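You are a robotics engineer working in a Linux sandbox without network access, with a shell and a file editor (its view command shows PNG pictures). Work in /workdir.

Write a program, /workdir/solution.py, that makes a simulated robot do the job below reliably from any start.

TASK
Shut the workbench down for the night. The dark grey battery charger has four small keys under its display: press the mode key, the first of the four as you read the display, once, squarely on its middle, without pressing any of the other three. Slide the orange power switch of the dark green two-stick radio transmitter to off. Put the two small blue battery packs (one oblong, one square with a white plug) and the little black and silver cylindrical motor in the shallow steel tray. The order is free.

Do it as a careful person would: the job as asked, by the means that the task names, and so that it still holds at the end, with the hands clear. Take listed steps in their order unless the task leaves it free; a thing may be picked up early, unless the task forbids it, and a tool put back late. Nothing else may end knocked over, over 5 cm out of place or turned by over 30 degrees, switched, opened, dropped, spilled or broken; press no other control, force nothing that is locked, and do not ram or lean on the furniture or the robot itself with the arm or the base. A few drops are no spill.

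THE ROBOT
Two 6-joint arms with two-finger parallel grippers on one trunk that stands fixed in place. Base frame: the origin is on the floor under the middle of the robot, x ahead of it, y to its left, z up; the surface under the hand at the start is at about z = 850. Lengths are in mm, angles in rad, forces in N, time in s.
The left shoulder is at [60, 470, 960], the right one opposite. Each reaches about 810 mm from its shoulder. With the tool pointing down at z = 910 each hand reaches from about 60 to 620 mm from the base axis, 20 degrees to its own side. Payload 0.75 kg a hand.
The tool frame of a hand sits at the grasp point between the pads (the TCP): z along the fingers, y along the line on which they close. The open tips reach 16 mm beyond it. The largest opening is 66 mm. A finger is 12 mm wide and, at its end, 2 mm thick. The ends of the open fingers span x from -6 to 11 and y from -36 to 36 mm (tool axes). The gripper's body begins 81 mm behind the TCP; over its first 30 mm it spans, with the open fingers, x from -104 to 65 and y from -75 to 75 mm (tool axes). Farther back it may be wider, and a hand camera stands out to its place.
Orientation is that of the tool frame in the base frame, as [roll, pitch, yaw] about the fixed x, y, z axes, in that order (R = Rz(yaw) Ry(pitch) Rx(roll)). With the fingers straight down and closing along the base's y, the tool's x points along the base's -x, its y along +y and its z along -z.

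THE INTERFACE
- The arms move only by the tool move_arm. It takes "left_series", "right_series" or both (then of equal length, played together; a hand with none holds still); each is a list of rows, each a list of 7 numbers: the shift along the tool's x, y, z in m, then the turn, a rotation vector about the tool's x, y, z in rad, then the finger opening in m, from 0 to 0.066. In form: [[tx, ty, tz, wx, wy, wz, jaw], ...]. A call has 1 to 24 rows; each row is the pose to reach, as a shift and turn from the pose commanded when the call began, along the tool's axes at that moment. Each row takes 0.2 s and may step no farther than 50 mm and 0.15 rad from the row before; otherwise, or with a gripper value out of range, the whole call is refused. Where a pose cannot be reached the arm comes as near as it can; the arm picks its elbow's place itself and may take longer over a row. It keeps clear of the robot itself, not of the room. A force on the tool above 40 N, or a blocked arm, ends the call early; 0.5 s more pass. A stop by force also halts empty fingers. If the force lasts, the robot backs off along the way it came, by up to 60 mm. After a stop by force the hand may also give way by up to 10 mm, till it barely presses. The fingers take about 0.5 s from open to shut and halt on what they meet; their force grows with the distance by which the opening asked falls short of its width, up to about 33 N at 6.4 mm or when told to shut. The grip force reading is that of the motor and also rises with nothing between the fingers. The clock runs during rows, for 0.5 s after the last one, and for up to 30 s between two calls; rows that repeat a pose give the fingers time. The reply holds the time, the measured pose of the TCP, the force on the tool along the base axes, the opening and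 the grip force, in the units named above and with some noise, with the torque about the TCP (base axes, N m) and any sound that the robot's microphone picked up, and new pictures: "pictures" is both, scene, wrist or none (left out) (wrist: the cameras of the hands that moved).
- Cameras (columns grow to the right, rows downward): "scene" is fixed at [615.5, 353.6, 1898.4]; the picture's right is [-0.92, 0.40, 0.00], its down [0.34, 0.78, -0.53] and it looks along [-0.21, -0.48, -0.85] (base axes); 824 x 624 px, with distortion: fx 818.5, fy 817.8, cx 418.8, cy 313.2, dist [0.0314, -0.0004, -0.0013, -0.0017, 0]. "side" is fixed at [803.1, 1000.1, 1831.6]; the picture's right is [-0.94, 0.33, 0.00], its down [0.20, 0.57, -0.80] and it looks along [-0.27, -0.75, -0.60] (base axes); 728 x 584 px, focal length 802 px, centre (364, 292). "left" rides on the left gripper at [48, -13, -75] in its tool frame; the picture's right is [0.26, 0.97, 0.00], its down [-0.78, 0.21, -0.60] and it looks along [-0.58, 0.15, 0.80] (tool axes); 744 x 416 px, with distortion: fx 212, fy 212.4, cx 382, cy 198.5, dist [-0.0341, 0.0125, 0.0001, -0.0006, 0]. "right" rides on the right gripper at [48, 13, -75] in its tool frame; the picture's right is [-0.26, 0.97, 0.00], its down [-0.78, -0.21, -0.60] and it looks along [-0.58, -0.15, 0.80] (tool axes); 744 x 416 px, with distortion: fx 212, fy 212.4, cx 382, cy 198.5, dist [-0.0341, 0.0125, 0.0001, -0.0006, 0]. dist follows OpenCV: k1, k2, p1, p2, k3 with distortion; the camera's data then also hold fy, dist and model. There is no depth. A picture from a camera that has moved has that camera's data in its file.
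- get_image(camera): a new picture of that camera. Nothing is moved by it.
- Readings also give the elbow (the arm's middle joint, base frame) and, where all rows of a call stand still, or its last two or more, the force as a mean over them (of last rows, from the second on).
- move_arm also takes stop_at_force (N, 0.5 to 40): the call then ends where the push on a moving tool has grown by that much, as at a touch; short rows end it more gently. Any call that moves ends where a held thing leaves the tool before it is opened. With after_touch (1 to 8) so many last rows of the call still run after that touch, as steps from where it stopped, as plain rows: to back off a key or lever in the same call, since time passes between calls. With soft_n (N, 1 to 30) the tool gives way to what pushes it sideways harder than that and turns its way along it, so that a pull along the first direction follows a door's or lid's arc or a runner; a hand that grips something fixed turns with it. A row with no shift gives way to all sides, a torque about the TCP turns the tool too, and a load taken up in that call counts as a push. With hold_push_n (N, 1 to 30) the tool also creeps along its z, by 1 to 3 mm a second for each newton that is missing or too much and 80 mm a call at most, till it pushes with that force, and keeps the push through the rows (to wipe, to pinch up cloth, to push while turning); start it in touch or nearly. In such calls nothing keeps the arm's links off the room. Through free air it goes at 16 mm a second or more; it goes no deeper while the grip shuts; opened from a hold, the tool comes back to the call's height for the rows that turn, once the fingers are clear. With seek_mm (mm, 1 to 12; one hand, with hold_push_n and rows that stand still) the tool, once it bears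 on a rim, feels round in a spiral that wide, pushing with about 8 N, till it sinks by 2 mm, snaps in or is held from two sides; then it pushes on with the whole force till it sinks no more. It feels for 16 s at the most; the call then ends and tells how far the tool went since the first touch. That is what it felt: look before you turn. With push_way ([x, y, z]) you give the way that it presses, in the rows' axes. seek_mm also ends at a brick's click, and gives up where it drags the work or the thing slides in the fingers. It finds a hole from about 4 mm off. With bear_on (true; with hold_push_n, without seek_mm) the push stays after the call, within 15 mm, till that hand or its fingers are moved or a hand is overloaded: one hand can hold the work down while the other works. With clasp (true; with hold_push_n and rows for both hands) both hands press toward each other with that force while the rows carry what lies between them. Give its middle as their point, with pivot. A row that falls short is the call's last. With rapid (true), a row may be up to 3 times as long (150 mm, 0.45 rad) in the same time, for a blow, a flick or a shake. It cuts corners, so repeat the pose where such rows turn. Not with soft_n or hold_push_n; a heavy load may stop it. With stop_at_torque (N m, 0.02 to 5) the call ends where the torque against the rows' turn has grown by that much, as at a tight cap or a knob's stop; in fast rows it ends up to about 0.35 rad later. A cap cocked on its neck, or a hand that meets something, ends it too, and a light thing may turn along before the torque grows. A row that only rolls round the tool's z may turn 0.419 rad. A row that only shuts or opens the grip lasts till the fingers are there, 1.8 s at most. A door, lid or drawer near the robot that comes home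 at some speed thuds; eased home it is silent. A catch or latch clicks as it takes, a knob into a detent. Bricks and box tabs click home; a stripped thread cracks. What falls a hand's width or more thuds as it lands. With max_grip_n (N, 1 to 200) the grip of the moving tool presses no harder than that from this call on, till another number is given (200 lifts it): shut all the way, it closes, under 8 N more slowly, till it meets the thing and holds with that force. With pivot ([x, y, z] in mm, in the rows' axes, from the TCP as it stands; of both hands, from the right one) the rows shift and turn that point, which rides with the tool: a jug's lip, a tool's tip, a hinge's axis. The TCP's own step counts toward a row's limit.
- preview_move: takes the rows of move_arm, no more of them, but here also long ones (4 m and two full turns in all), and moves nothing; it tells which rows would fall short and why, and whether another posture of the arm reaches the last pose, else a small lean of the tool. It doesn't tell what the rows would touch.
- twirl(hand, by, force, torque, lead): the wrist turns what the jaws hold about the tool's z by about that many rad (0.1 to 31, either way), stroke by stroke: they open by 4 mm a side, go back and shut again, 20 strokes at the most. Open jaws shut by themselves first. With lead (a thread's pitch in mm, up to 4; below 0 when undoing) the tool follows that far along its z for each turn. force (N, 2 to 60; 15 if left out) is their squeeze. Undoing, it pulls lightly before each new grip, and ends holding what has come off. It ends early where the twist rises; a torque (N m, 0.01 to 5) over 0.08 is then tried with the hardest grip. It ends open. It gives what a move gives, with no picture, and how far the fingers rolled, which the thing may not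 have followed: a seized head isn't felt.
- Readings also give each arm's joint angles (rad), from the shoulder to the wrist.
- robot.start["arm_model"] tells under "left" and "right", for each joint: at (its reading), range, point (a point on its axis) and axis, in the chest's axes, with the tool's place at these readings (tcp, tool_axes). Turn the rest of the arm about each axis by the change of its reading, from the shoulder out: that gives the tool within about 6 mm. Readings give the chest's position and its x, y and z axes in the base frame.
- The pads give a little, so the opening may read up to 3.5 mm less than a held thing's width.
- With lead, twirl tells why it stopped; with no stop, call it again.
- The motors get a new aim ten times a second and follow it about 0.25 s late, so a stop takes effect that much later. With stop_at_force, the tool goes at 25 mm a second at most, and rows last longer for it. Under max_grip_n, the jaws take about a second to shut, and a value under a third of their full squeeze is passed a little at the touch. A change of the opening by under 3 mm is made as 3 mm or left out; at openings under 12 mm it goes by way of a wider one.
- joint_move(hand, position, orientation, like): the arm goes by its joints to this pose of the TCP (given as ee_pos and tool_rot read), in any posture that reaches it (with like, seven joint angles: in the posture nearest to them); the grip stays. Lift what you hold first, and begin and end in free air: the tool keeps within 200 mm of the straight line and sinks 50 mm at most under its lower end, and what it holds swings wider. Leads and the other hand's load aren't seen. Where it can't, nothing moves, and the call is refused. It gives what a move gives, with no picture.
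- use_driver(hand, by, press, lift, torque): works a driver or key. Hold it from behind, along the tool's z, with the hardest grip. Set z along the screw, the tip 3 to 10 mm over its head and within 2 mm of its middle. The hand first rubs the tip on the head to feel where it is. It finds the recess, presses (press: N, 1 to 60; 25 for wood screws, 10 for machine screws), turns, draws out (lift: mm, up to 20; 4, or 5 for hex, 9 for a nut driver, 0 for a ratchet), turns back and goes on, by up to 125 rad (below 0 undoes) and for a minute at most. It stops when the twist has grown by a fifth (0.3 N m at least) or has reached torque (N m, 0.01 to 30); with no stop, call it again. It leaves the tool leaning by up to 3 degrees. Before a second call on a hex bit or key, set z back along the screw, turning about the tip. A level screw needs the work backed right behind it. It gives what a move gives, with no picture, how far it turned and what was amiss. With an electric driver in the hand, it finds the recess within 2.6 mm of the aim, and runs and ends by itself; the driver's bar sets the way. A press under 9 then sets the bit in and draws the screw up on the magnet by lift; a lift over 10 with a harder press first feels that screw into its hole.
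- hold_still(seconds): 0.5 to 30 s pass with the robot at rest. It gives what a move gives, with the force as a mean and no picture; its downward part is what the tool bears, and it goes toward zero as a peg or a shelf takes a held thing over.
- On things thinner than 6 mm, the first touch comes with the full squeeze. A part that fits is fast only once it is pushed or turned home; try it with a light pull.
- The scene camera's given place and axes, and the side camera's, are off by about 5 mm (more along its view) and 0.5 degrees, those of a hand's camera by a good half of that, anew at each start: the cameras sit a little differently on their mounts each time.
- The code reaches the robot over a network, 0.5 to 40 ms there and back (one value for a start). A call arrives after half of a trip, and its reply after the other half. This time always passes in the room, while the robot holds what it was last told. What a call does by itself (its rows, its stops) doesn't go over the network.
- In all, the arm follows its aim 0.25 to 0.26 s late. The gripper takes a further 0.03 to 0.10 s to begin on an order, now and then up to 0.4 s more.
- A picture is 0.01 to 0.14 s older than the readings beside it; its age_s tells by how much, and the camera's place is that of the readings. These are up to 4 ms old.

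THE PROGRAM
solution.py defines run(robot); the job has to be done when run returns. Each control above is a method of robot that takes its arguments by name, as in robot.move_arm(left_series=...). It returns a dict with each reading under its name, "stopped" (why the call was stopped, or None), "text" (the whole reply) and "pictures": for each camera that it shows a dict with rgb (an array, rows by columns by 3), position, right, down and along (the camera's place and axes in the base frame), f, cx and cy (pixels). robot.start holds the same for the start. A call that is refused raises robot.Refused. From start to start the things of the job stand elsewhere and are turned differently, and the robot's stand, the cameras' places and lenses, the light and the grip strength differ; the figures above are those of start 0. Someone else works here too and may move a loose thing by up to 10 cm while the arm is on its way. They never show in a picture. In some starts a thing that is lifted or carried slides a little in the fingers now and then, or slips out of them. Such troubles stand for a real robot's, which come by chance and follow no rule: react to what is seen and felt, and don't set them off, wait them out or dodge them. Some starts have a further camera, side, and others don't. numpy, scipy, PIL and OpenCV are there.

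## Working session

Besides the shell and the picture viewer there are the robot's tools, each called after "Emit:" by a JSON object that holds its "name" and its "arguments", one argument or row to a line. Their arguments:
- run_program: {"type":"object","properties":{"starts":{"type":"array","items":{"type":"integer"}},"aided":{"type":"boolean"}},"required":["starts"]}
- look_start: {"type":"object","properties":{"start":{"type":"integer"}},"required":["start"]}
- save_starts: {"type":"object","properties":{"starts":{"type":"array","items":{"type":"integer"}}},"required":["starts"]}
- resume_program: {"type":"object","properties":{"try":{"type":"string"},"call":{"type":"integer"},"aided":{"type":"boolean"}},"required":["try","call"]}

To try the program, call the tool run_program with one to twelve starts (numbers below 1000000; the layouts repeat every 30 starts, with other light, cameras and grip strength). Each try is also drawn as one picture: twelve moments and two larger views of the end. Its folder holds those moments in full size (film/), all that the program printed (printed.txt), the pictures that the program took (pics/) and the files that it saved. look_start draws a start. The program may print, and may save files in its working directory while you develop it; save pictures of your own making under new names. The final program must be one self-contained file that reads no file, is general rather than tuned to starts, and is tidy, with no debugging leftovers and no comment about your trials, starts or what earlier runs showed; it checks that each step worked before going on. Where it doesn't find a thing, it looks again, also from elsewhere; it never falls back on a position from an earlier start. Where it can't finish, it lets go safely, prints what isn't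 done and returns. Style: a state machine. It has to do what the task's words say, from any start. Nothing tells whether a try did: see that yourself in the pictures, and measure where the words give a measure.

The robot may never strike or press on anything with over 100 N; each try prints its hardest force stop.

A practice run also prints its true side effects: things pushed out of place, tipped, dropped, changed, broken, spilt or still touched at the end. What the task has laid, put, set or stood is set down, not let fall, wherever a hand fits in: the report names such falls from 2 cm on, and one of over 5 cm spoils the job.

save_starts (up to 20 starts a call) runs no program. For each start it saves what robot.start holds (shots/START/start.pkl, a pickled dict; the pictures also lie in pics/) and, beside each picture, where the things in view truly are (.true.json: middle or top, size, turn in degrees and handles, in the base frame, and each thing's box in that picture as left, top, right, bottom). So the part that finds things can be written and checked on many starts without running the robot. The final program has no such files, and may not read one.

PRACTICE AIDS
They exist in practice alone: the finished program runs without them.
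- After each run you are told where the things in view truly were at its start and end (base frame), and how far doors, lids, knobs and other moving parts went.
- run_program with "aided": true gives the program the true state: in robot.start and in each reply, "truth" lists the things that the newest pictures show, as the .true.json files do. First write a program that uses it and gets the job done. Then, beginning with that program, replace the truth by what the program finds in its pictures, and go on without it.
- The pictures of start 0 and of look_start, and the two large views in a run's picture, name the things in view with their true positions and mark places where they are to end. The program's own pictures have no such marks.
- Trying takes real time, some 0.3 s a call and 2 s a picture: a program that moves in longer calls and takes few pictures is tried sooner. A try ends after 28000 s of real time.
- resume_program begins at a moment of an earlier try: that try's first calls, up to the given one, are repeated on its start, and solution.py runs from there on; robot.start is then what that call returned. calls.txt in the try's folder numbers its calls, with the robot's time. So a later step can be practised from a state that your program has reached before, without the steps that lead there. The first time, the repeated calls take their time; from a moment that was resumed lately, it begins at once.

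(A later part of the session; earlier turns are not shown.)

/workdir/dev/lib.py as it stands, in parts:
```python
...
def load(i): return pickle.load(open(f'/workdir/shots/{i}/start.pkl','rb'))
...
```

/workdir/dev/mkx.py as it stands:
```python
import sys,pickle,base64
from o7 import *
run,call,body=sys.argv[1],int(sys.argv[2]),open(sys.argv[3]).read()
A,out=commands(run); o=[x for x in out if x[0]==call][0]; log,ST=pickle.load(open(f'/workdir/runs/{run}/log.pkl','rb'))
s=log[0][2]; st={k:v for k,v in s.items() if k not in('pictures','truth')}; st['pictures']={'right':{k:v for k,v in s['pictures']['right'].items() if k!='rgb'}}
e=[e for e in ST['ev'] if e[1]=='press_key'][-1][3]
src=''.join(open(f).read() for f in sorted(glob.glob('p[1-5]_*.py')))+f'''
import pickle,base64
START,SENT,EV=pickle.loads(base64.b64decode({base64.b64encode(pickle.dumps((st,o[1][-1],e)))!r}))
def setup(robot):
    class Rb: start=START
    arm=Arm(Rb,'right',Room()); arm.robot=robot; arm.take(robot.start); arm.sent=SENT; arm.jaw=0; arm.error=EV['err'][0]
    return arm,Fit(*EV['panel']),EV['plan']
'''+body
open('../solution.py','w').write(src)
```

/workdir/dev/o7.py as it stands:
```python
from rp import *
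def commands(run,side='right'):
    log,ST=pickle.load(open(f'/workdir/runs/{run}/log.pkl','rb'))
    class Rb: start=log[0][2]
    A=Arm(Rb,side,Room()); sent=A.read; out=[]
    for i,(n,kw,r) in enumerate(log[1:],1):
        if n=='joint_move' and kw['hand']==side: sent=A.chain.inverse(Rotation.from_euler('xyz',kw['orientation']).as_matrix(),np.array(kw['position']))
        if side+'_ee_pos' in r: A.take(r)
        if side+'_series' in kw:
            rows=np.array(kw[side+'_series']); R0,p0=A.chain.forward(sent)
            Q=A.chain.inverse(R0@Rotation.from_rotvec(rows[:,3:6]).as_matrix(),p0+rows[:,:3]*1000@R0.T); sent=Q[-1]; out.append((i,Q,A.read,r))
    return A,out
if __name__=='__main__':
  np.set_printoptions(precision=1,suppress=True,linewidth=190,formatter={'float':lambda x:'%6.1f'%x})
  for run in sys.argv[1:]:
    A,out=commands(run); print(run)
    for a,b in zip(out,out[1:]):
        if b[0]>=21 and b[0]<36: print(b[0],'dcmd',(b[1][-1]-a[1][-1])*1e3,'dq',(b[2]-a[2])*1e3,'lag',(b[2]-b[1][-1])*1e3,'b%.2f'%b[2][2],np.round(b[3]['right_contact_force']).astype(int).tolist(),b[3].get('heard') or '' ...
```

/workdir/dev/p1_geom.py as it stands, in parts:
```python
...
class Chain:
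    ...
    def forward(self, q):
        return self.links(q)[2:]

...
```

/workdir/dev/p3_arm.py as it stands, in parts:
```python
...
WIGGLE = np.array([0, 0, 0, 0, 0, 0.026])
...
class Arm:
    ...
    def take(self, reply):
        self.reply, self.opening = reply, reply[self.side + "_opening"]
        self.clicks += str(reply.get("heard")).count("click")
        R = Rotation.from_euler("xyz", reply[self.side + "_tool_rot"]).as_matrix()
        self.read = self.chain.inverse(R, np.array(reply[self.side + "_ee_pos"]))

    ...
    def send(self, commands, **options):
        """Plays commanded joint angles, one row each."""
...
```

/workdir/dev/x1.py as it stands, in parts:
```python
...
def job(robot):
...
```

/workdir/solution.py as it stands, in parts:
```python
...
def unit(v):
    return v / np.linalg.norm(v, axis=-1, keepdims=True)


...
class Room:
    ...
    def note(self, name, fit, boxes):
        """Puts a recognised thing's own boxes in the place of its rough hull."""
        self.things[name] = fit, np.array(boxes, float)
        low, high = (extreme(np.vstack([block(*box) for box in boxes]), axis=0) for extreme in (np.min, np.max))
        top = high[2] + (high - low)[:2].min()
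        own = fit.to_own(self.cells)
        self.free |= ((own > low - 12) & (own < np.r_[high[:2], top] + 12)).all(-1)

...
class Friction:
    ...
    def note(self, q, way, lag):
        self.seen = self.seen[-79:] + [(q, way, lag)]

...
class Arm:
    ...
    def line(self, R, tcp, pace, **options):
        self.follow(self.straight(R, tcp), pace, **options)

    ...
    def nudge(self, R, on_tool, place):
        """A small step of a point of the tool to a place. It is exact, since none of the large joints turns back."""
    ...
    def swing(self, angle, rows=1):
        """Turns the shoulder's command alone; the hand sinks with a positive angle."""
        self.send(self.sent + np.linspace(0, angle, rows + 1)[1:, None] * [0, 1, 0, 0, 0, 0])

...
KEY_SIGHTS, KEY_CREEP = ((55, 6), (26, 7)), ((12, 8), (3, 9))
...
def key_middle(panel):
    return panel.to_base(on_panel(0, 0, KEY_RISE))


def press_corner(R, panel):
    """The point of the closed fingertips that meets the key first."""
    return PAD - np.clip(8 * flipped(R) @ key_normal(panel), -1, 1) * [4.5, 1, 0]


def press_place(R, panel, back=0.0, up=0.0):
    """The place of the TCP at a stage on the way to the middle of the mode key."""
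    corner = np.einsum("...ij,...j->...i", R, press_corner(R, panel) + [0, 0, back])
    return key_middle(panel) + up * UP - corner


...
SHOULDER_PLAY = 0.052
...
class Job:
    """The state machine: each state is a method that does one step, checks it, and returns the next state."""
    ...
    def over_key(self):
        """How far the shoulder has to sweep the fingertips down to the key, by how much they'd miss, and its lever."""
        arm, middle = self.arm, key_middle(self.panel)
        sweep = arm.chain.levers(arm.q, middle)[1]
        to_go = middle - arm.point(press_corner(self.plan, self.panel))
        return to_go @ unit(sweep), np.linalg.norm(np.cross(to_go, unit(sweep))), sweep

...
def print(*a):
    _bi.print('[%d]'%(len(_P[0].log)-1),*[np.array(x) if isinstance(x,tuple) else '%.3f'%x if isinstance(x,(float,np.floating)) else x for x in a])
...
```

```bash
cd /workdir/dev; cp ../solution.py old/solution_020.py; sed -i "s/p\[1-5\]_/p[1-6]_/; s/arm=Arm(Rb,'right',Room())/arm=Arm(Rb,SIDE,Room())/" mkx.py; python - <<'E'
s=open('mkx.py').read()
s=s.replace("import pickle,base64\nSTART","import pickle,base64\nSIDE='right'\nSTART")
open('mkx.py','w').write(s)
E
cat > xb2.py <<'E'
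def run(robot):
    arm,panel,R=setup(robot); job=Job.__new__(Job); job.arm,job.plan,job.panel=arm,R,panel
    corner=press_corner(R,panel); rng=np.random.default_rng(1); res={}
    def sw(mm,per):
        L=np.linalg.norm(job.over_key()[2]); arm.swing(mm/L,max(1,round(abs(mm)/per)))
    def cur(h,per=2.6,over=9):
        n=0
        for st in (h+over,6,6,6):
            if not arm.clicks: sw(st,per); n+=1
        return n
    def steps(h,st):
        n=0
        while not arm.clicks and n<25: sw(st,st); n+=1
        return n
    def two(h):
        sw(h+2,1.3); n=1
        for st in (10,6,6):
            if not arm.clicks: sw(st,20); n+=1
        return n
    V={'cur':cur,'fast25':lambda h:cur(h,40,22),'slow':lambda h:cur(h,1.2),'step2':lambda h:steps(h,2),'two':two,'mid6':lambda h:cur(h,6,18)}
    def leave():
        arm.swing(arm.read[1]-arm.sent[1]-SHOULDER_PLAY)
        for _ in range(6):
            if job.over_key()[0]>8: break
            arm.swing(-0.01)
        arm.friction.note(arm.q,np.array([0,-1,0,0,0,0]),arm.read-arm.sent)
        arm.line(R,press_place(R,panel,26,10),8); arm.line(R,press_place(R,panel,55,6),10); arm.line(R,press_place(R,panel,26,7),8)
    def aim():
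        for stage in KEY_CREEP: arm.nudge(R,corner,press_place(R,panel,*stage)+R@corner)
        for _ in range(7):
            height,miss,sweep=job.over_key()
            if arm.clicks or height<4 or miss<0.6: break
            arm.nudge(R,corner,key_middle(panel)-max(height-1,6)*unit(sweep))
    first=True
    for rep in range(8):
        for name,f in V.items():
            if not first: aim()
            first=False
            h,miss,_=job.over_key()
            if miss<1.5 and not arm.clicks:
                n=f(h+rng.uniform(-2,2)*(rep>0)); c=arm.clicks; hp=job.over_key()[0]; arm.clicks=0; leave()
                res.setdefault(name,[]).append('%d/%d(%.0f,%.1f,%d)'%(c,arm.clicks,h,hp,n))
            else:
                c=arm.clicks; leave(); res.setdefault(name,[]).append('x%d'%c)
            arm.clicks=0
    for k,v in res.items(): print(k,*v)
E
python mkx.py 020_start16 83 xb2.py; tail -3 ../solution.py
```

```text
                c=arm.clicks; leave(); res.setdefault(name,[]).append('x%d'%c)
            arm.clicks=0
    for k,v in res.items(): print(k,*v)
```

Emit:
{"name": "resume_program", "arguments": {
  "try": "020_start16",
  "call": 83
}}

```text
start 16: the program crashed; ended at 395 s after 99 calls; force stops 1, the hardest at 40 N; side effects: charger mode is still touched; picture: runs/021_start16/film.png
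truly, at the start (base frame, mm): charger mode key middle [759.0, -312.0, 883.0], slid to -0.0 (shut 0.0, open 1.0); radio power switch middle [492.0, 130.0, 892.0], slid to 10.0 (shut 0.0, open 10.0); flat battery pack middle [256.0, -107.0, 856.0], turned 130.0 degrees; steel parts tray top [506.0, -100.0, 852.0], turned -90.0 degrees; small battery pack middle [356.0, 2.0, 855.0], turned 172.0 degrees; brushless motor middle [338.0, -267.0, 858.0], turned -104.0 degrees; charger minus key middle [761.0, -330.0, 883.0], slid to -0.0 (shut 0.0, open 1.0); charger plus key middle [764.0, -348.0, 883.0], slid to -0.0 (shut 0.0, open 1.0); charger start key middle [766.0, -365.0, 883.0], slid to -0.0 (shut 0.0, open 1.0); steering stick middle [520.0, 84.0, 913.0], turned to 0.0 degrees (shut 0.0, open 25.0); throttle stick middle [520.0, 176.0, 913.0], turned to -0.0 degrees (shut 0.0, open 25.0); radio transmitter middle [520.0, 130.0, 869.0], turned -90.0 degrees; steel parts tray middle [506.0, -100.0, 860.0], turned -90.0 degrees; front left wheel middle [581.0, -482.0, 938.0], turned to -0.0 degrees (shut 0.0, open 360.0)
truly, at the end (base frame, mm): charger mode key middle [760.0, -311.0, 882.0], slid to 1.2 (shut 0.0, open 1.0); radio power switch middle [480.0, 131.0, 892.0], slid to -0.0 (shut 0.0, open 10.0); flat battery pack middle [509.0, -125.0, 858.0], turned 99.0 degrees; steel parts tray top [506.0, -100.0, 852.0], turned -90.0 degrees; small battery pack middle [500.0, -70.0, 857.0], turned -157.0 degrees; brushless motor middle [482.0, -105.0, 860.0], turned -89.0 degrees; charger minus key middle [762.0, -329.0, 883.0], slid to -0.0 (shut 0.0, open 1.0); charger plus key middle [764.0, -347.0, 883.0], slid to -0.0 (shut 0.0, open 1.0); charger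 start key middle [767.0, -365.0, 883.0], slid to -0.0 (shut 0.0, open 1.0); battery charger middle [807.0, -331.0, 881.0], turned -20.0 degrees; rear right wheel middle [736.0, -380.0, 966.0], turned to -0.0 degrees (shut 0.0, open 360.0); pack wire middle [829.0, -231.0, 884.0]; three-pin crimp housing middle [834.0, -241.0, 856.0], turned 63.0 degrees; pack wire middle [834.0, -229.0, 880.0]; crawler battery socket middle [682.0, -393.0, 948.0], turned 90.0 degrees; balance wire middle [822.0, -219.0, 860.0]
truly, parts that move: charger mode key slides from 0 (shut) to 1 (open) mm: -0 at the start, -0 to 1.2 on the way, 1.2 at the end; radio power switch slides from 0 (shut) to 10 (open) mm: 10 at the start, -0 to 10 on the way, -0 at the end; charger minus key slides from 0 (shut) to 1 (open) mm: -0 at the start, -0 to -0 on the way, -0 at the end; charger plus key slides from 0 (shut) to 1 (open) mm: -0 at the start, -0 to -0 on the way, -0 at the end; charger start key slides from 0 (shut) to 1 (open) mm: -0 at the start, -0 to -0 on the way, -0 at the end; steering stick turns from 0 (shut) to 25 (open) degrees: 0 at the start, 0 to 0 on the way, 0 at the end; throttle stick turns from 0 (shut) to 25 (open) degrees: -0 at the start, -0 to -0 on the way, -0 at the end; front left wheel turns from 0 (shut) to 360 (open) degrees: -0 at the start, -0 to -0 on the way, -0 at the end
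Traceback (most recent call last):
  File "solution.py", line 1592, in run
    n=f(h+rng.uniform(-2,2)*(rep>0)); c=arm.clicks; hp=job.over_key()[0]; arm.clicks=0; leave()
  File "solution.py", line 1571, in <lambda>
    V={'cur':cur,'fast25':lambda h:cur(h,40,22),'slow':lambda h:cur(h,1.2),'step2':lambda h:steps(h,2),'two':two,'mid6':lambda h:cur(h,6,18)}
                                   ~~~^^^^^^^^^
  File "solution.py", line 1560, in cur
    if not arm.clicks: sw(st,per); n+=1
                       ~~^^^^^^^^
  File "solution.py", line 1556, in sw
    L=np.linalg.norm(job.over_key()[2]); arm.swing(mm/L,max(1,round(abs(mm)/per)))
                                         ~~~~~~~~~^^^^^^^^^^^^^^^^^^^^^^^^^^^^^^^^
  File "solution.py", line 662, in swing
    self.send(self.sent + np.linspace(0, angle, rows + 1)[1:, None] * [0, 1, 0, 0, 0, 0])
    ~~~~~~~~~^^^^^^^^^^^^^^^^^^^^^^^^^^^^^^^^^^^^^^^^^^^^^^^^^^^^^^^^^^^^^^^^^^^^^^^^^^^^
  File "solution.py", line 583, in send
    raise Stopped(why)
<run_path>.Stopped: stopped in row 1 (right hand): the force on the tool passed its limit at 40 N (the readings are from after the stop); the commanded pose is now the measured one
```

```bash
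cd /workdir/dev; python - <<'E'
s=open('xb2.py').read()
s=s.replace("'fast25':lambda h:cur(h,40,22),","")
s=s.replace("n=f(h+rng.uniform(-2,2)*(rep>0)); c=arm.clicks;","""try: n=f(h+rng.uniform(-2,2)*(rep>0))
                except Stopped: n=-1
                c=arm.clicks;""")
open('xb2.py','w').write(s)
E
python mkx.py 020_start16 83 xb2.py; tail -3 ../solution.py
```

```text
                c=arm.clicks; leave(); res.setdefault(name,[]).append('x%d'%c)
            arm.clicks=0
    for k,v in res.items(): print(k,*v)
```

Emit:
{"name": "resume_program", "arguments": {
  "try": "020_start16",
  "call": 83
}}

```text
start 16: the program ran to its end; ended at 934 s after 554 calls; force stops 0; side effects: none; picture: runs/022_start16/film.png
truly, at the start (base frame, mm): charger mode key middle [759.0, -312.0, 883.0], slid to -0.0 (shut 0.0, open 1.0); radio power switch middle [492.0, 130.0, 892.0], slid to 10.0 (shut 0.0, open 10.0); flat battery pack middle [256.0, -107.0, 856.0], turned 130.0 degrees; steel parts tray top [506.0, -100.0, 852.0], turned -90.0 degrees; small battery pack middle [356.0, 2.0, 855.0], turned 172.0 degrees; brushless motor middle [338.0, -267.0, 858.0], turned -104.0 degrees; charger minus key middle [761.0, -330.0, 883.0], slid to -0.0 (shut 0.0, open 1.0); charger plus key middle [764.0, -348.0, 883.0], slid to -0.0 (shut 0.0, open 1.0); charger start key middle [766.0, -365.0, 883.0], slid to -0.0 (shut 0.0, open 1.0); steering stick middle [520.0, 84.0, 913.0], turned to 0.0 degrees (shut 0.0, open 25.0); throttle stick middle [520.0, 176.0, 913.0], turned to -0.0 degrees (shut 0.0, open 25.0); radio transmitter middle [520.0, 130.0, 869.0], turned -90.0 degrees; steel parts tray middle [506.0, -100.0, 860.0],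 turned -90.0 degrees; front left wheel middle [581.0, -482.0, 938.0], turned to -0.0 degrees (shut 0.0, open 360.0)
truly, at the end (base frame, mm): charger mode key middle [759.0, -312.0, 883.0], slid to -0.0 (shut 0.0, open 1.0); radio power switch middle [480.0, 131.0, 892.0], slid to -0.0 (shut 0.0, open 10.0); flat battery pack middle [509.0, -125.0, 858.0], turned 99.0 degrees; steel parts tray top [506.0, -100.0, 852.0], turned -90.0 degrees; small battery pack middle [500.0, -70.0, 857.0], turned -157.0 degrees; brushless motor middle [482.0, -105.0, 860.0], turned -89.0 degrees; charger minus key middle [762.0, -330.0, 883.0], slid to -0.0 (shut 0.0, open 1.0); charger plus key middle [764.0, -347.0, 883.0], slid to -0.0 (shut 0.0, open 1.0); charger start key middle [767.0, -365.0, 883.0], slid to -0.0 (shut 0.0, open 1.0); rear right wheel middle [736.0, -380.0, 966.0], turned to -0.0 degrees (shut 0.0, open 360.0); battery charger middle [806.0, -332.0, 881.0], turned 147.0 degrees; crawler battery socket middle [682.0, -393.0, 948.0], turned 90.0 degrees; cream pack plug middle [690.0, -358.0, 1009.0], turned 96.0 degrees; controller lead middle [684.0, -398.0, 971.0]; battery strap middle [675.0, -368.0, 1003.0], turned to 180.0 degrees (shut 0.0, open 180.0); controller lead middle [680.0, -398.0, 971.0]
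truly, parts that move: charger mode key slides from 0 (shut) to 1 (open) mm: -0 at the start, -0 to 1.2 on the way, -0 at the end; radio power switch slides from 0 (shut) to 10 (open) mm: 10 at the start, -0 to 10 on the way, -0 at the end; charger minus key slides from 0 (shut) to 1 (open) mm: -0 at the start, -0 to -0 on the way, -0 at the end; charger plus key slides from 0 (shut) to 1 (open) mm: -0 at the start, -0 to -0 on the way, -0 at the end; charger start key slides from 0 (shut) to 1 (open) mm: -0 at the start, -0 to -0 on the way, -0 at the end; steering stick turns from 0 (shut) to 25 (open) degrees: 0 at the start, 0 to 0 on the way, 0 at the end; throttle stick turns from 0 (shut) to 25 (open) degrees: -0 at the start, -0 to -0 on the way, -0 at the end; front left wheel turns from 0 (shut) to 360 (open) degrees: -0 at the start, -0 to -0 on the way, -0 at the end
cur 2/0(8,-1.0,1) 2/0(6,-1.7,1) 2/0(3,-1.2,1) 1/0(6,-1.8,1) 1/0(7,-1.3,1) 2/0(7,-1.6,1) 1/0(8,-0.5,1) 2/0(8,-1.6,1)
slow 1/0(5,0.3,1) 2/0(10,-1.5,1) 2/0(4,-1.4,1) 1/0(5,-1.4,1) 2/0(7,-1.3,1) 2/0(5,-1.2,1) 1/0(10,-0.4,1) 1/0(8,-0.4,1)
step2 2/0(9,-0.5,6) 1/0(6,-1.0,8) 1/0(8,-0.4,7) 1/0(6,-0.8,8) 1/0(9,-0.5,9) 1/0(9,-0.4,6) 1/0(9,-0.9,8) 1/1(6,-0.7,6)
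two 2/0(11,-1.4,2) 1/0(6,-0.2,2) 2/0(3,-1.7,3) 1/0(9,-0.8,2) 2/0(9,-1.4,2) 1/0(8,-0.9,2) 1/1(10,-0.4,2) 1/0(4,-1.3,2)
mid6 1/0(8,-1.1,1) 1/0(10,-1.4,1) 1/0(8,-0.7,1) 1/0(9,-1.4,1) 1/1(11,-0.8,1) 2/0(9,-1.7,1) 1/0(2,-1.8,1) 1/0(9,-1.1,1)
```

```bash
cd /workdir/dev; python - <<'E'
import pickle
log,ST=pickle.load(open('/workdir/runs/020_start16/log.pkl','rb'))
for i in (80,84,86,87):
    r=log[i][2]; print(i,log[i][0],[t for t in r.get('truth',[]) if 'mode' in t['name']])
print(log[84][2]['text'])
print(log[83][2]['text'])
E
```

```text
80 move_arm [{'name': 'charger mode key', 'centre': [759.0, -312.0, 883.0], 'handles': [[758.0, -312.0, 885.0]], 'moves': 'slides', 'axis': [0.43, 0.06, -0.9], 'now': -0.0, 'shut_open': [0.0, 1.0]}]
84 move_arm [{'name': 'charger mode key', 'centre': [759.0, -312.0, 882.0], 'handles': [[758.0, -312.0, 884.0]], 'moves': 'slides', 'axis': [0.43, 0.06, -0.9], 'now': 1.2, 'shut_open': [0.0, 1.0]}]
86 move_arm [{'name': 'charger mode key', 'centre': [759.0, -312.0, 883.0], 'handles': [[758.0, -312.0, 885.0]], 'moves': 'slides', 'axis': [0.43, 0.06, -0.9], 'now': -0.0, 'shut_open': [0.0, 1.0]}]
87 move_arm [{'name': 'charger mode key', 'centre': [759.0, -312.0, 883.0], 'handles': [[758.0, -312.0, 885.0]], 'moves': 'slides', 'axis': [0.43, 0.06, -0.9], 'now': -0.0, 'shut_open': [0.0, 1.0]}]
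t: 277.3
left_ee_pos: [263.8, 598.6, 1134.8]
left_tool_rot: [-3.11, 0.038, -2.616]
left_contact_force: [2.8, 0.3, 1.6]
left_ft_torque: [0.01, -0.06, 0.03]
left_opening: 65.9
left_grip_force: 0.1
left_joint angles: [-0.592, -0.384, 0.0, 1.707, 0.035, 1.784, -0.059]
left_elbow: [12.8, 438.0, 1259.9]
right_ee_pos: [745.5, -293.7, 902.6]
right_tool_rot: [-3.131, -0.981, -0.417]
right_contact_force: [-27.2, -11.5, 5.4]
right_ft_torque: [0.04, -0.24, 0.26]
right_opening: 0.0
right_grip_force: 23.7
right_joint angles: [0.426, 1.038, 0.0, 0.691, -0.927, 0.873, -1.883]
right_elbow: [323.0, -351.0, 1061.0]
right joints allow a turn about the tool's z of: [4.887, -1.047]
chest position: [-0.3, 0.1, 960.0]
chest axes: [[1.0, 0.0, 0.0002], [0.0, 1.0, 0.0], [-0.0002, 0.0, 1.0]]
heard: click, click
t: 275.4
left_ee_pos: [263.8, 598.7, 1134.7]
left_tool_rot: [-3.11, 0.038, -2.616]
left_contact_force: [2.6, 1.2, 1.2]
left_ft_torque: [0.01, -0.04, -0.02]
left_opening: 65.9
left_grip_force: 0.2
left_joint angles: [-0.592, -0.384, 0.0, 1.707, 0.035, 1.784, -0.059]
left_elbow: [12.8, 438.0, 1259.9]
right_ee_pos: [746.2, -293.1, 912.4]
right_tool_rot: [-3.122, -0.99, -0.421]
right_contact_force: [-27.7, -12.8, 2.0]
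right_ft_torque: [0.23, -0.15, 0.25]
right_opening: 0.0
right_grip_force: 23.7
right_joint angles: [0.426, 1.025, 0.0, 0.691, -0.927, 0.874, -1.89]
right_elbow: [322.1, -350.9, 1065.2]
right joints allow a turn about the tool's z of: [4.887, -1.047]
chest position: [-0.1, 0.1, 960.0]
chest axes: [[1.0, 0.0, 0.0], [0.0, 1.0, 0.0], [0.0, 0.0, 1.0]]
```

```bash
cd /workdir/dev; python - <<'E'
s=open('xb2.py').read()
a=s.index("    V={"); b=s.index("    def leave")
s=s[:a]+s[b:]
a=s.index("    first=True")
s=s[:a]+'''    def key(): return [t['now'] for t in arm.reply['truth'] if 'mode key' in t['name']]
    for rep,st in enumerate((1.2,1.2,2,2,3,3)):
        if rep: aim()
        q0=arm.read.copy(); line=[]; after=0
        for n in range(30):
            c=arm.clicks; sw(st,st); h=job.over_key()[0]
            if h<3: line.append('%.1f:%s%s'%(h,''.join('%.1f'%abs(k) for k in key()),'C'*(arm.clicks-c)))
            after+=arm.clicks>0
            if after*st>7: break
        print(st,*line,np.round((arm.read-q0)*1000)); line=[]
        for n in range(30):
            c=arm.clicks; sw(-3,3); h=job.over_key()[0]
            line.append('%.1f:%s%s'%(h,''.join('%.1f'%abs(k) for k in key()),'C'*(arm.clicks-c)))
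            if h>3: break
        print('  up',*line)
        leave(); arm.clicks=0
'''
open('xb3.py','w').write(s)
E
python mkx.py 020_start16 83 xb3.py
```

```text
(no output)
```

Emit:
{"name": "resume_program", "arguments": {
  "try": "020_start16",
  "call": 83,
  "aided": true
}}

```text
start 16: the program ran to its end; ended at 458 s after 212 calls; force stops 0; side effects: none; picture: runs/023_start16/film.png
truly, at the start (base frame, mm): charger mode key middle [759.0, -312.0, 883.0], slid to -0.0 (shut 0.0, open 1.0); radio power switch middle [492.0, 130.0, 892.0], slid to 10.0 (shut 0.0, open 10.0); flat battery pack middle [256.0, -107.0, 856.0], turned 130.0 degrees; steel parts tray top [506.0, -100.0, 852.0], turned -90.0 degrees; small battery pack middle [356.0, 2.0, 855.0], turned 172.0 degrees; brushless motor middle [338.0, -267.0, 858.0], turned -104.0 degrees; charger minus key middle [761.0, -330.0, 883.0], slid to -0.0 (shut 0.0, open 1.0); charger plus key middle [764.0, -348.0, 883.0], slid to -0.0 (shut 0.0, open 1.0); charger start key middle [766.0, -365.0, 883.0], slid to -0.0 (shut 0.0, open 1.0); steering stick middle [520.0, 84.0, 913.0], turned to 0.0 degrees (shut 0.0, open 25.0); throttle stick middle [520.0, 176.0, 913.0], turned to -0.0 degrees (shut 0.0, open 25.0); radio transmitter middle [520.0, 130.0, 869.0], turned -90.0 degrees; steel parts tray middle [506.0, -100.0, 860.0], turned -90.0 degrees; front left wheel middle [581.0, -482.0, 938.0], turned to -0.0 degrees (shut 0.0, open 360.0)
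truly, at the end (base frame, mm): charger mode key middle [759.0, -312.0, 883.0], slid to -0.0 (shut 0.0, open 1.0); radio power switch middle [480.0, 131.0, 892.0], slid to -0.0 (shut 0.0, open 10.0); flat battery pack middle [509.0, -125.0, 858.0], turned 99.0 degrees; steel parts tray top [506.0, -100.0, 852.0], turned -90.0 degrees; small battery pack middle [500.0, -70.0, 857.0], turned -157.0 degrees; brushless motor middle [482.0, -105.0, 860.0], turned -89.0 degrees; charger minus key middle [761.0, -330.0, 883.0], slid to -0.0 (shut 0.0, open 1.0); charger plus key middle [764.0, -348.0, 883.0], slid to -0.0 (shut 0.0, open 1.0); charger start key middle [767.0, -365.0, 883.0], slid to -0.0 (shut 0.0, open 1.0); rear right wheel middle [736.0, -380.0, 966.0], turned to -0.0 degrees (shut 0.0, open 360.0); battery charger middle [806.0, -332.0, 881.0], turned 151.0 degrees; crawler battery socket middle [682.0, -393.0, 948.0], turned 90.0 degrees; cream pack plug middle [690.0, -358.0, 1009.0], turned 96.0 degrees; controller lead middle [684.0, -398.0, 971.0]; battery strap middle [675.0, -368.0, 1003.0], turned to 180.0 degrees (shut 0.0, open 180.0); controller lead middle [680.0, -398.0, 971.0]
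truly, parts that move: charger mode key slides from 0 (shut) to 1 (open) mm: -0 at the start, -0 to 1.2 on the way, -0 at the end; radio power switch slides from 0 (shut) to 10 (open) mm: 10 at the start, -0 to 10 on the way, -0 at the end; charger minus key slides from 0 (shut) to 1 (open) mm: -0 at the start, -0 to -0 on the way, -0 at the end; charger plus key slides from 0 (shut) to 1 (open) mm: -0 at the start, -0 to -0 on the way, -0 at the end; charger start key slides from 0 (shut) to 1 (open) mm: -0 at the start, -0 to -0 on the way, -0 at the end; steering stick turns from 0 (shut) to 25 (open) degrees: 0 at the start, 0 to 0 on the way, 0 at the end; throttle stick turns from 0 (shut) to 25 (open) degrees: -0 at the start, -0 to -0 on the way, -0 at the end; front left wheel turns from 0 (shut) to 360 (open) degrees: -0 at the start, -0 to -0 on the way, -0 at the end
1.2 1.1:0.0 1.1:0.0 0.9:0.1 0.9:0.2 0.2:0.9C 0.1:1.0 0.0:1.0 -0.0:1.1 -0.3:1.2 -0.4:1.2 [ -0.  21. -15.   1.   3.  -3.]
  up -0.4:1.2 -0.5:1.2 -0.4:1.2 -0.4:1.2 -0.7:1.2 -0.6:1.2 -0.5:1.2 1.9:0.0 3.0:0.0
1.2 2.7:0.0 2.6:0.0 2.6:0.0 2.1:0.0 2.3:0.0 1.9:0.0 0.5:0.0 0.3:0.0 -0.1:0.4 -0.2:0.5 -0.3:0.6 -1.0:1.2C -1.0:1.2 -1.2:1.2 -1.2:1.2 -1.3:1.2 -1.4:1.2 [ 1. 11. -5. -8.  1. 12.]
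  up -1.4:1.2 -1.4:1.2 -1.4:1.2 -1.0:1.1 -1.0:1.2 -1.4:1.2 -1.4:1.2 -1.3:1.2 -1.3:1.2 -1.2:1.2 -0.5:0.7 -0.7:1.1 -0.7:1.0 -0.5:0.8 0.5:0.0 1.9:0.0 4.1:0.0
2 3.0:0.0 1.3:0.0 0.6:0.0 0.0:0.3 -1.2:1.2C -1.4:1.2 -1.4:1.2 -1.7:1.2 [-0. 15.  4. -9. -3. 11.]
  up -1.7:1.2 -1.2:1.2 -1.2:1.2 -1.2:1.2 -1.2:1.2 -1.1:1.2 -1.3:1.2 -1.2:1.2 -1.1:1.2 -1.0:1.2 1.2:0.0 3.0:0.0
2 0.2:0.5 0.2:0.6 -0.4:1.2CC -0.7:1.2 -0.7:1.2 -1.1:1.2 [  0.  21.  -6. -17.   3.  12.]
  up -1.1:1.2 -0.6:1.2 -0.7:1.2 -0.7:1.2 -0.6:1.2 -0.6:1.2 -0.5:1.2 -0.2:1.1 -0.1:1.1 -0.1:1.1 0.3:0.8 0.2:1.2C 0.3:1.1 1.3:0.1 2.4:0.0 2.5:0.0 7.7:0.0
3 2.7:0.0 2.6:0.0 -0.5:1.2C -0.5:1.2 -0.6:1.2 [ -0.  23. -18.   1.   7.  -6.]
  up -0.6:1.2 -0.5:1.2 -0.5:1.2 -0.5:1.2 -0.6:1.2 -0.6:1.2 -0.5:1.2 -0.6:1.2 -0.3:1.2 0.6:0.3 1.7:0.0 1.9:0.0 4.6:0.0
3 1.6:0.0 1.5:0.0 0.2:0.2 -0.9:1.2C -1.2:1.2 -1.3:1.2 [-0. 18. -2. -7. -1.  1.]
  up -1.3:1.2 -1.3:1.2 -1.1:1.2 -1.2:1.2 -1.2:1.2 -1.4:1.2 -1.4:1.2 -1.2:1.2 0.0:0.6 0.2:0.6 0.2:0.6 0.6:0.3 1.2:0.0 1.6:0.0 1.6:0.0 1.7:0.0 2.8:0.0 5.5:0.0
```

```bash
cd /workdir/dev; python - <<'E'
s=open('xb3.py').read()
a=s.index("    def key()")
s=s[:a]+'''    def key(): return ''.join('%.1f'%abs(t['now']) for t in arm.reply['truth'] if 'mode key' in t['name'])
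    def row(): return '%.1f %s %s'%(job.over_key()[0],key()+'C'*arm.clicks,' '.join('%d'%x for x in np.round((np.array(arm.reply['right_joint angles'])-q0)[[1,3,4,5,6]]*1000)))
    q0=np.array(arm.reply['right_joint angles'])
    out=[]
    for n in range(14):
        sw(1.5,1.5); out.append(row())
        if float(key())>0.25: break
    print(' | '.join(out)); out=[]
    for n in range(8): arm.take(robot.hold_still(seconds=0.5)); out.append(row())
    print('still',' | '.join(out)); out=[]
    for n in range(8): sw(0,1); out.append(row())
    print('zero',' | '.join(out)); out=[]
    for n in range(12): sw(1.5*(-1)**(n+1),1.5); out.append(row())
    print('+-',' | '.join(out)); out=[]
    sw(-70,20); q0=np.array(arm.reply['right_joint angles'])
    for n in range(22): sw(2,2); out.append(row())
    print('free',' | '.join(out)); out=[]
'''
open('xb4.py','w').write(s)
E
python mkx.py 020_start16 83 xb4.py
```

```text
(no output)
```

Emit:
{"name": "resume_program", "arguments": {
  "try": "020_start16",
  "call": 83,
  "aided": true
}}

```text
start 16: the program ran to its end; ended at 321 s after 59 calls; force stops 0; side effects: none; picture: runs/024_start16/film.png
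truly, at the start (base frame, mm): charger mode key middle [759.0, -312.0, 883.0], slid to -0.0 (shut 0.0, open 1.0); radio power switch middle [492.0, 130.0, 892.0], slid to 10.0 (shut 0.0, open 10.0); flat battery pack middle [256.0, -107.0, 856.0], turned 130.0 degrees; steel parts tray top [506.0, -100.0, 852.0], turned -90.0 degrees; small battery pack middle [356.0, 2.0, 855.0], turned 172.0 degrees; brushless motor middle [338.0, -267.0, 858.0], turned -104.0 degrees; charger minus key middle [761.0, -330.0, 883.0], slid to -0.0 (shut 0.0, open 1.0); charger plus key middle [764.0, -348.0, 883.0], slid to -0.0 (shut 0.0, open 1.0); charger start key middle [766.0, -365.0, 883.0], slid to -0.0 (shut 0.0, open 1.0); steering stick middle [520.0, 84.0, 913.0], turned to 0.0 degrees (shut 0.0, open 25.0); throttle stick middle [520.0, 176.0, 913.0], turned to -0.0 degrees (shut 0.0, open 25.0); radio transmitter middle [520.0, 130.0, 869.0], turned -90.0 degrees; steel parts tray middle [506.0, -100.0, 860.0], turned -90.0 degrees; front left wheel middle [581.0, -482.0, 938.0], turned to -0.0 degrees (shut 0.0, open 360.0)
truly, at the end (base frame, mm): charger mode key middle [759.0, -312.0, 883.0], slid to -0.0 (shut 0.0, open 1.0); radio power switch middle [480.0, 131.0, 892.0], slid to -0.0 (shut 0.0, open 10.0); flat battery pack middle [509.0, -125.0, 858.0], turned 99.0 degrees; steel parts tray top [506.0, -100.0, 852.0], turned -90.0 degrees; small battery pack middle [500.0, -70.0, 857.0], turned -157.0 degrees; brushless motor middle [482.0, -105.0, 860.0], turned -89.0 degrees; charger minus key middle [761.0, -330.0, 883.0], slid to -0.0 (shut 0.0, open 1.0); charger plus key middle [764.0, -348.0, 883.0], slid to -0.0 (shut 0.0, open 1.0); charger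 start key middle [767.0, -365.0, 883.0], slid to -0.0 (shut 0.0, open 1.0); battery charger middle [806.0, -332.0, 881.0], turned 154.0 degrees; rear right wheel middle [736.0, -380.0, 966.0], turned to -0.0 degrees (shut 0.0, open 360.0); crawler battery socket middle [682.0, -393.0, 948.0], turned 90.0 degrees; pack wire middle [829.0, -231.0, 884.0]; cream pack plug middle [690.0, -358.0, 1009.0], turned 96.0 degrees; pack wire middle [834.0, -229.0, 880.0]; controller lead middle [684.0, -398.0, 971.0]
truly, parts that move: charger mode key slides from 0 (shut) to 1 (open) mm: -0 at the start, -0 to 1.2 on the way, -0 at the end; radio power switch slides from 0 (shut) to 10 (open) mm: 10 at the start, -0 to 10 on the way, -0 at the end; charger minus key slides from 0 (shut) to 1 (open) mm: -0 at the start, -0 to -0 on the way, -0 at the end; charger plus key slides from 0 (shut) to 1 (open) mm: -0 at the start, -0 to -0 on the way, -0 at the end; charger start key slides from 0 (shut) to 1 (open) mm: -0 at the start, -0 to -0 on the way, -0 at the end; steering stick turns from 0 (shut) to 25 (open) degrees: 0 at the start, 0 to 0 on the way, 0 at the end; throttle stick turns from 0 (shut) to 25 (open) degrees: -0 at the start, -0 to -0 on the way, -0 at the end; front left wheel turns from 0 (shut) to 360 (open) degrees: -0 at the start, -0 to -0 on the way, -0 at the end
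8.8 0.0 0 -2 -3 0 7 | 7.7 0.0 1 -2 -3 0 9 | 4.7 0.0 6 -2 -2 0 7 | 4.7 0.0 6 -2 -2 0 7 | 1.9 0.0 10 -3 2 0 5 | 0.9 0.0 12 -5 2 0 3 | 0.8 0.0 13 -5 2 0 7 | 0.5 0.5 13 -3 -3 -3 14
still 0.1 0.7 13 -3 -5 -3 14 | -0.2 0.9C 13 -3 -5 -3 14 | -0.4 1.1C 15 -2 -5 -3 14 | -0.2 1.2C 15 -2 -7 -3 14 | -0.3 1.2C 15 -2 -7 -3 14 | -0.3 1.2C 15 -2 -8 -5 14 | -0.4 1.2C 15 -2 -8 -5 14 | -0.4 1.2C 15 -2 -8 -5 14
zero -0.4 1.2C 15 -2 -8 -5 14 | -0.4 1.2C 15 -2 -8 -5 14 | -0.4 1.2C 15 -2 -8 -5 14 | -0.4 1.2C 15 -2 -8 -5 14 | -0.5 1.2C 15 -2 -8 -5 14 | -0.5 1.2C 15 -2 -8 -5 14 | -0.5 1.2C 15 -2 -8 -5 14 | -0.5 1.2C 15 -2 -8 -5 14
+- -0.5 1.2C 15 -2 -8 -5 14 | -0.5 1.2C 15 -2 -10 -5 16 | -0.4 1.2C 15 0 -10 -5 14 | -0.5 1.2C 15 -2 -10 -5 16 | -0.5 1.2C 15 0 -10 -5 16 | -0.4 1.2C 15 0 -10 -5 16 | -0.4 1.2C 13 0 -10 -7 12 | -0.4 1.2C 15 0 -8 -5 12 | -0.3 1.2C 15 -2 -5 -3 10 | -0.2 1.2C 15 -2 -5 -3 10 | -0.3 1.2C 15 -3 -3 -3 9 | -0.3 1.2C 15 -3 -3 -3 9
free 34.6 0.0C -4 -1 -4 1 7 | 34.1 0.0C -4 4 -9 0 12 | 32.7 0.0C -4 7 -5 -2 11 | 36.4 0.0C -5 -3 0 3 0 | 34.3 0.0C -5 2 -2 3 7 | 34.5 0.0C -5 2 -4 3 7 | 35.6 0.0C -5 2 -9 1 14 | 38.9 0.0C -5 -8 -4 7 5 | 37.1 0.0C -5 -1 -7 7 12 | 37.3 0.0C -5 -3 -7 7 9 | 37.8 0.0C -5 -3 -11 3 11 | 37.8 0.0C -5 -3 -11 5 9 | 37.9 0.0C -5 -3 -11 7 11 | 37.5 0.0C -5 -3 -9 5 9 | 36.9 0.0C -5 -3 -2 5 2 | 36.8 0.0C -5 -5 -2 5 4 | 33.9 0.0C -2 -5 0 5 2 | 31.0 0.0C 5 -8 0 5 4 | 30.8 0.0C 9 -10 -7 7 9 | 29.5 0.0C 9 -7 -9 5 12 | 28.0 0.0C 9 -3 -9 5 14 | 23.8 0.0C 14 -3 -5 5 5
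```

```bash
cd /workdir/dev; python - <<'E'
s=open('xb3.py').read()
a=s.index("    def key()")
s=s[:a]+'''    def row(): return '%.1f %s'%(job.over_key()[0],' '.join('%d'%x for x in np.round((np.array(arm.reply['right_joint angles'])-q0)[[1,3,4,5,6]]*1000)))
    def jm(mm):
        arm.sent=arm.sent+[0,mm/700,0,0,0,0]; R,tcp=arm.chain.forward(arm.sent); t=arm.reply['t']
        arm.take(robot.joint_move(hand='right',position=tcp.tolist(),orientation=Rotation.from_matrix(R).as_euler('xyz').tolist(),like=list(map(float,arm.reply['right_joint angles']))))
        return arm.reply['t']-t
    sw(-110,20); sw(45,10); q0=np.array(arm.reply['right_joint angles']); out=[]
    for n in range(10): arm.send([arm.sent+WIGGLE,arm.sent-WIGGLE,arm.sent]); out.append(row())
    print('wiggle',' | '.join(out)); out=[]
    for n in range(5): dt=jm(0); out.append(row())
    print('jm0',dt,' | '.join(out)); out=[]
    for n in range(12): dt=jm(2); out.append(row())
    print('jm',dt,' | '.join(out)); out=[]
    print(jm(-70),jm(45),row(),arm.reply['text'][-200:])
    for n in range(5): sw(5,5); out.append(row())
    print('5',' | '.join(out)); out=[]
'''
open('xb4.py','w').write(s)
E
python mkx.py 020_start16 83 xb4.py
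```

```text
(no output)
```

Emit:
{"name": "resume_program", "arguments": {
  "try": "020_start16",
  "call": 83
}}

```text
start 16: the program ran to its end; ended at 308 s after 36 calls; force stops 0; side effects: pack strap was changed; picture: runs/025_start16/film.png
truly, at the start (base frame, mm): charger mode key middle [759.0, -312.0, 883.0], slid to -0.0 (shut 0.0, open 1.0); radio power switch middle [492.0, 130.0, 892.0], slid to 10.0 (shut 0.0, open 10.0); flat battery pack middle [256.0, -107.0, 856.0], turned 130.0 degrees; steel parts tray top [506.0, -100.0, 852.0], turned -90.0 degrees; small battery pack middle [356.0, 2.0, 855.0], turned 172.0 degrees; brushless motor middle [338.0, -267.0, 858.0], turned -104.0 degrees; charger minus key middle [761.0, -330.0, 883.0], slid to -0.0 (shut 0.0, open 1.0); charger plus key middle [764.0, -348.0, 883.0], slid to -0.0 (shut 0.0, open 1.0); charger start key middle [766.0, -365.0, 883.0], slid to -0.0 (shut 0.0, open 1.0); steering stick middle [520.0, 84.0, 913.0], turned to 0.0 degrees (shut 0.0, open 25.0); throttle stick middle [520.0, 176.0, 913.0], turned to -0.0 degrees (shut 0.0, open 25.0); radio transmitter middle [520.0, 130.0, 869.0], turned -90.0 degrees; steel parts tray middle [506.0, -100.0, 860.0], turned -90.0 degrees; front left wheel middle [581.0, -482.0, 938.0], turned to -0.0 degrees (shut 0.0, open 360.0)
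truly, at the end (base frame, mm): charger mode key middle [759.0, -312.0, 883.0], slid to -0.0 (shut 0.0, open 1.0); radio power switch middle [480.0, 131.0, 892.0], slid to -0.0 (shut 0.0, open 10.0); flat battery pack middle [509.0, -125.0, 858.0], turned 99.0 degrees; steel parts tray top [506.0, -100.0, 852.0], turned -90.0 degrees; small battery pack middle [500.0, -70.0, 857.0], turned -157.0 degrees; brushless motor middle [482.0, -105.0, 860.0], turned -89.0 degrees; charger minus key middle [761.0, -330.0, 883.0], slid to -0.0 (shut 0.0, open 1.0); charger plus key middle [764.0, -348.0, 883.0], slid to -0.0 (shut 0.0, open 1.0); charger start key middle [766.0, -365.0, 883.0], slid to -0.0 (shut 0.0, open 1.0); rear right wheel middle [736.0, -380.0, 965.0], turned to 0.0 degrees (shut 0.0, open 360.0); battery charger middle [806.0, -332.0, 881.0], turned 154.0 degrees; cream pack plug middle [691.0, -361.0, 1018.0], turned 110.0 degrees; crawler battery socket middle [682.0, -393.0, 948.0], turned 90.0 degrees; battery strap middle [676.0, -370.0, 1010.0], turned to 167.1 degrees (shut 0.0, open 180.0); rear axle middle [736.0, -429.0, 944.0], turned to 8.9 degrees (shut 0.0, open 11.0); pack wire middle [829.0, -231.0, 884.0]
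truly, parts that move: charger mode key slides from 0 (shut) to 1 (open) mm: -0 at the start, -0 to -0 on the way, -0 at the end; radio power switch slides from 0 (shut) to 10 (open) mm: 10 at the start, -0 to 10 on the way, -0 at the end; charger minus key slides from 0 (shut) to 1 (open) mm: -0 at the start, -0 to -0 on the way, -0 at the end; charger plus key slides from 0 (shut) to 1 (open) mm: -0 at the start, -0 to -0 on the way, -0 at the end; charger start key slides from 0 (shut) to 1 (open) mm: -0 at the start, -0 to -0 on the way, -0 at the end; steering stick turns from 0 (shut) to 25 (open) degrees: 0 at the start, 0 to 0 on the way, 0 at the end; throttle stick turns from 0 (shut) to 25 (open) degrees: -0 at the start, -0 to -0 on the way, -0 at the end; front left wheel turns from 0 (shut) to 360 (open) degrees: -0 at the start, -0 to -0 on the way, -0 at the end
wiggle 68.3 7 0 0 -5 -5 | 71.1 7 -9 6 0 -12 | 71.6 9 -11 7 0 -18 | 71.6 9 -11 4 0 -9 | 71.1 9 -9 2 2 -9 | 71.5 9 -13 4 6 -18 | 71.0 9 -14 9 6 -19 | 69.2 9 -6 2 0 -7 | 68.8 9 -7 4 0 -11 | 68.5 9 -6 2 0 -11
jm0 0.6999999999999886 68.5 11 -6 2 0 -11 | 68.5 11 -6 2 0 -11 | 68.5 11 -6 2 0 -11 | 68.5 11 -6 2 0 -11 | 68.5 11 -6 2 0 -11
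jm 0.6999999999999886 68.5 11 -7 2 0 -7 | 67.6 11 -4 -1 0 -2 | 67.5 11 -2 -3 -1 2 | 68.5 16 -18 9 7 -14 | 67.4 16 -14 6 7 -7 | 65.8 18 -14 4 6 -4 | 63.1 21 -14 4 4 -14 | 62.5 23 -13 4 4 -7 | 59.1 26 -13 2 4 -5 | 55.2 35 -16 0 4 -7 | 53.8 39 -21 2 7 -7 | 51.3 39 -14 2 2 -7
0.8999999999999773 0.8000000000000114 80.6 -5 -13 4 4 -7 _joint angles: [0.424, 0.925, 0.0, 0.682, -0.925, 0.878, -1.883]
right_elbow: [311.2, -356.1, 1092.8]
chest position: [-0.1, 0.1, 960.0]
chest axes: [[1.0, 0.0, 0.0], [0.0, 1.0, 0.0], [0.0, 0.0, 1.0]]
5 70.9 9 -9 2 2 -4 | 66.4 14 -9 2 2 -4 | 62.0 23 -13 6 2 -4 | 57.4 28 -13 4 2 -5 | 53.4 35 -13 2 2 -4
```

```bash
cd /workdir/dev; python - <<'E'
s=open('xb2.py').read()
a=s.index("    V={"); b=s.index("    def leave")
s=s[:a]+"    V={'%d,%d'%(p,o):(lambda h,p=p,o=o:cur(h,p,o)) for p,o in ((5,24),(8,18),(8,28),(12,20),(12,30))}\n"+s[b:]
s=s.replace("range(8):\n        for name","range(16):\n        for name")
s=s.replace("'%d/%d(%.0f,%.1f,%d)'%(c,arm.clicks,h,hp,n)","'%d%s%s'%(c,'/%d'%arm.clicks if arm.clicks else '','' if n==1 else '(%d)'%n)")
s=s.replace("arm.line(R,press_place(R,panel,55,6),10); arm.line(R,press_place(R,panel,26,7),8)","arm.line(R,press_place(R,panel,40,6),12); arm.line(R,press_place(R,panel,26,7),8)")
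s=s.replace("    first=True\n","    first=True; raw=leave\n    def leave():\n        for _ in range(3):\n            try: return raw()\n            except Stopped: res.setdefault('leave stops',[]).append(name)\n")
open('xb2.py','w').write(s)
E
python mkx.py 020_start16 83 xb2.py
```

```text
(no output)
```

Emit:
{"name": "resume_program", "arguments": {
  "try": "020_start16",
  "call": 83
}}

```text
start 16: the program ran to its end; ended at 1419 s after 981 calls; force stops 3, the hardest at 40 N; side effects: none; picture: runs/026_start16/film.png
truly, at the start (base frame, mm): charger mode key middle [759.0, -312.0, 883.0], slid to -0.0 (shut 0.0, open 1.0); radio power switch middle [492.0, 130.0, 892.0], slid to 10.0 (shut 0.0, open 10.0); flat battery pack middle [256.0, -107.0, 856.0], turned 130.0 degrees; steel parts tray top [506.0, -100.0, 852.0], turned -90.0 degrees; small battery pack middle [356.0, 2.0, 855.0], turned 172.0 degrees; brushless motor middle [338.0, -267.0, 858.0], turned -104.0 degrees; charger minus key middle [761.0, -330.0, 883.0], slid to -0.0 (shut 0.0, open 1.0); charger plus key middle [764.0, -348.0, 883.0], slid to -0.0 (shut 0.0, open 1.0); charger start key middle [766.0, -365.0, 883.0], slid to -0.0 (shut 0.0, open 1.0); steering stick middle [520.0, 84.0, 913.0], turned to 0.0 degrees (shut 0.0, open 25.0); throttle stick middle [520.0, 176.0, 913.0], turned to -0.0 degrees (shut 0.0, open 25.0); radio transmitter middle [520.0, 130.0, 869.0], turned -90.0 degrees; steel parts tray middle [506.0, -100.0, 860.0], turned -90.0 degrees; front left wheel middle [581.0, -482.0, 938.0], turned to -0.0 degrees (shut 0.0, open 360.0)
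truly, at the end (base frame, mm): charger mode key middle [761.0, -311.0, 883.0], slid to -0.0 (shut 0.0, open 1.0); radio power switch middle [480.0, 131.0, 892.0], slid to -0.0 (shut 0.0, open 10.0); flat battery pack middle [509.0, -125.0, 858.0], turned 99.0 degrees; steel parts tray top [506.0, -100.0, 852.0], turned -90.0 degrees; small battery pack middle [500.0, -70.0, 857.0], turned -157.0 degrees; brushless motor middle [482.0, -105.0, 860.0], turned -89.0 degrees; charger minus key middle [764.0, -329.0, 883.0], slid to -0.0 (shut 0.0, open 1.0); charger plus key middle [766.0, -347.0, 883.0], slid to -0.0 (shut 0.0, open 1.0); charger start key middle [768.0, -365.0, 883.0], slid to -0.0 (shut 0.0, open 1.0); rear right wheel middle [736.0, -380.0, 966.0], turned to -0.0 degrees (shut 0.0, open 360.0); battery charger middle [808.0, -331.0, 881.0], turned 146.0 degrees; crawler battery socket middle [682.0, -393.0, 948.0], turned 90.0 degrees; cream pack plug middle [690.0, -358.0, 1009.0], turned 96.0 degrees; controller lead middle [684.0, -398.0, 971.0]; battery strap middle [675.0, -368.0, 1003.0], turned to 180.0 degrees (shut 0.0, open 180.0); controller lead middle [680.0, -398.0, 971.0]
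truly, parts that move: charger mode key slides from 0 (shut) to 1 (open) mm: -0 at the start, -0 to 1.2 on the way, -0 at the end; radio power switch slides from 0 (shut) to 10 (open) mm: 10 at the start, -0 to 10 on the way, -0 at the end; charger minus key slides from 0 (shut) to 1 (open) mm: -0 at the start, -0 to -0 on the way, -0 at the end; charger plus key slides from 0 (shut) to 1 (open) mm: -0 at the start, -0 to -0 on the way, -0 at the end; charger start key slides from 0 (shut) to 1 (open) mm: -0 at the start, -0 to -0 on the way, -0 at the end; steering stick turns from 0 (shut) to 25 (open) degrees: 0 at the start, 0 to 0 on the way, 0 at the end; throttle stick turns from 0 (shut) to 25 (open) degrees: -0 at the start, -0 to -0 on the way, -0 at the end; front left wheel turns from 0 (shut) to 360 (open) degrees: -0 at the start, -0 to -0 on the way, -0 at the end
5,24 1 1 1 1 1 2 1 1 1 2 1 2 1 1 1 1
8,18 1 2 1 1 1 1 1 1 1 1 2 1 1 1 1 2
8,28 1 1 1/1 1 1 1 1 1 1 1 1 1 1 2 2 1
12,20 1 1 1 1 1 2(-1) 1 1 1 2(-1) 2 2 1 1 1 1
12,30 1 5(-1) 2 1 1 2 1 1 1 1 2 1 1 2 1 1
```

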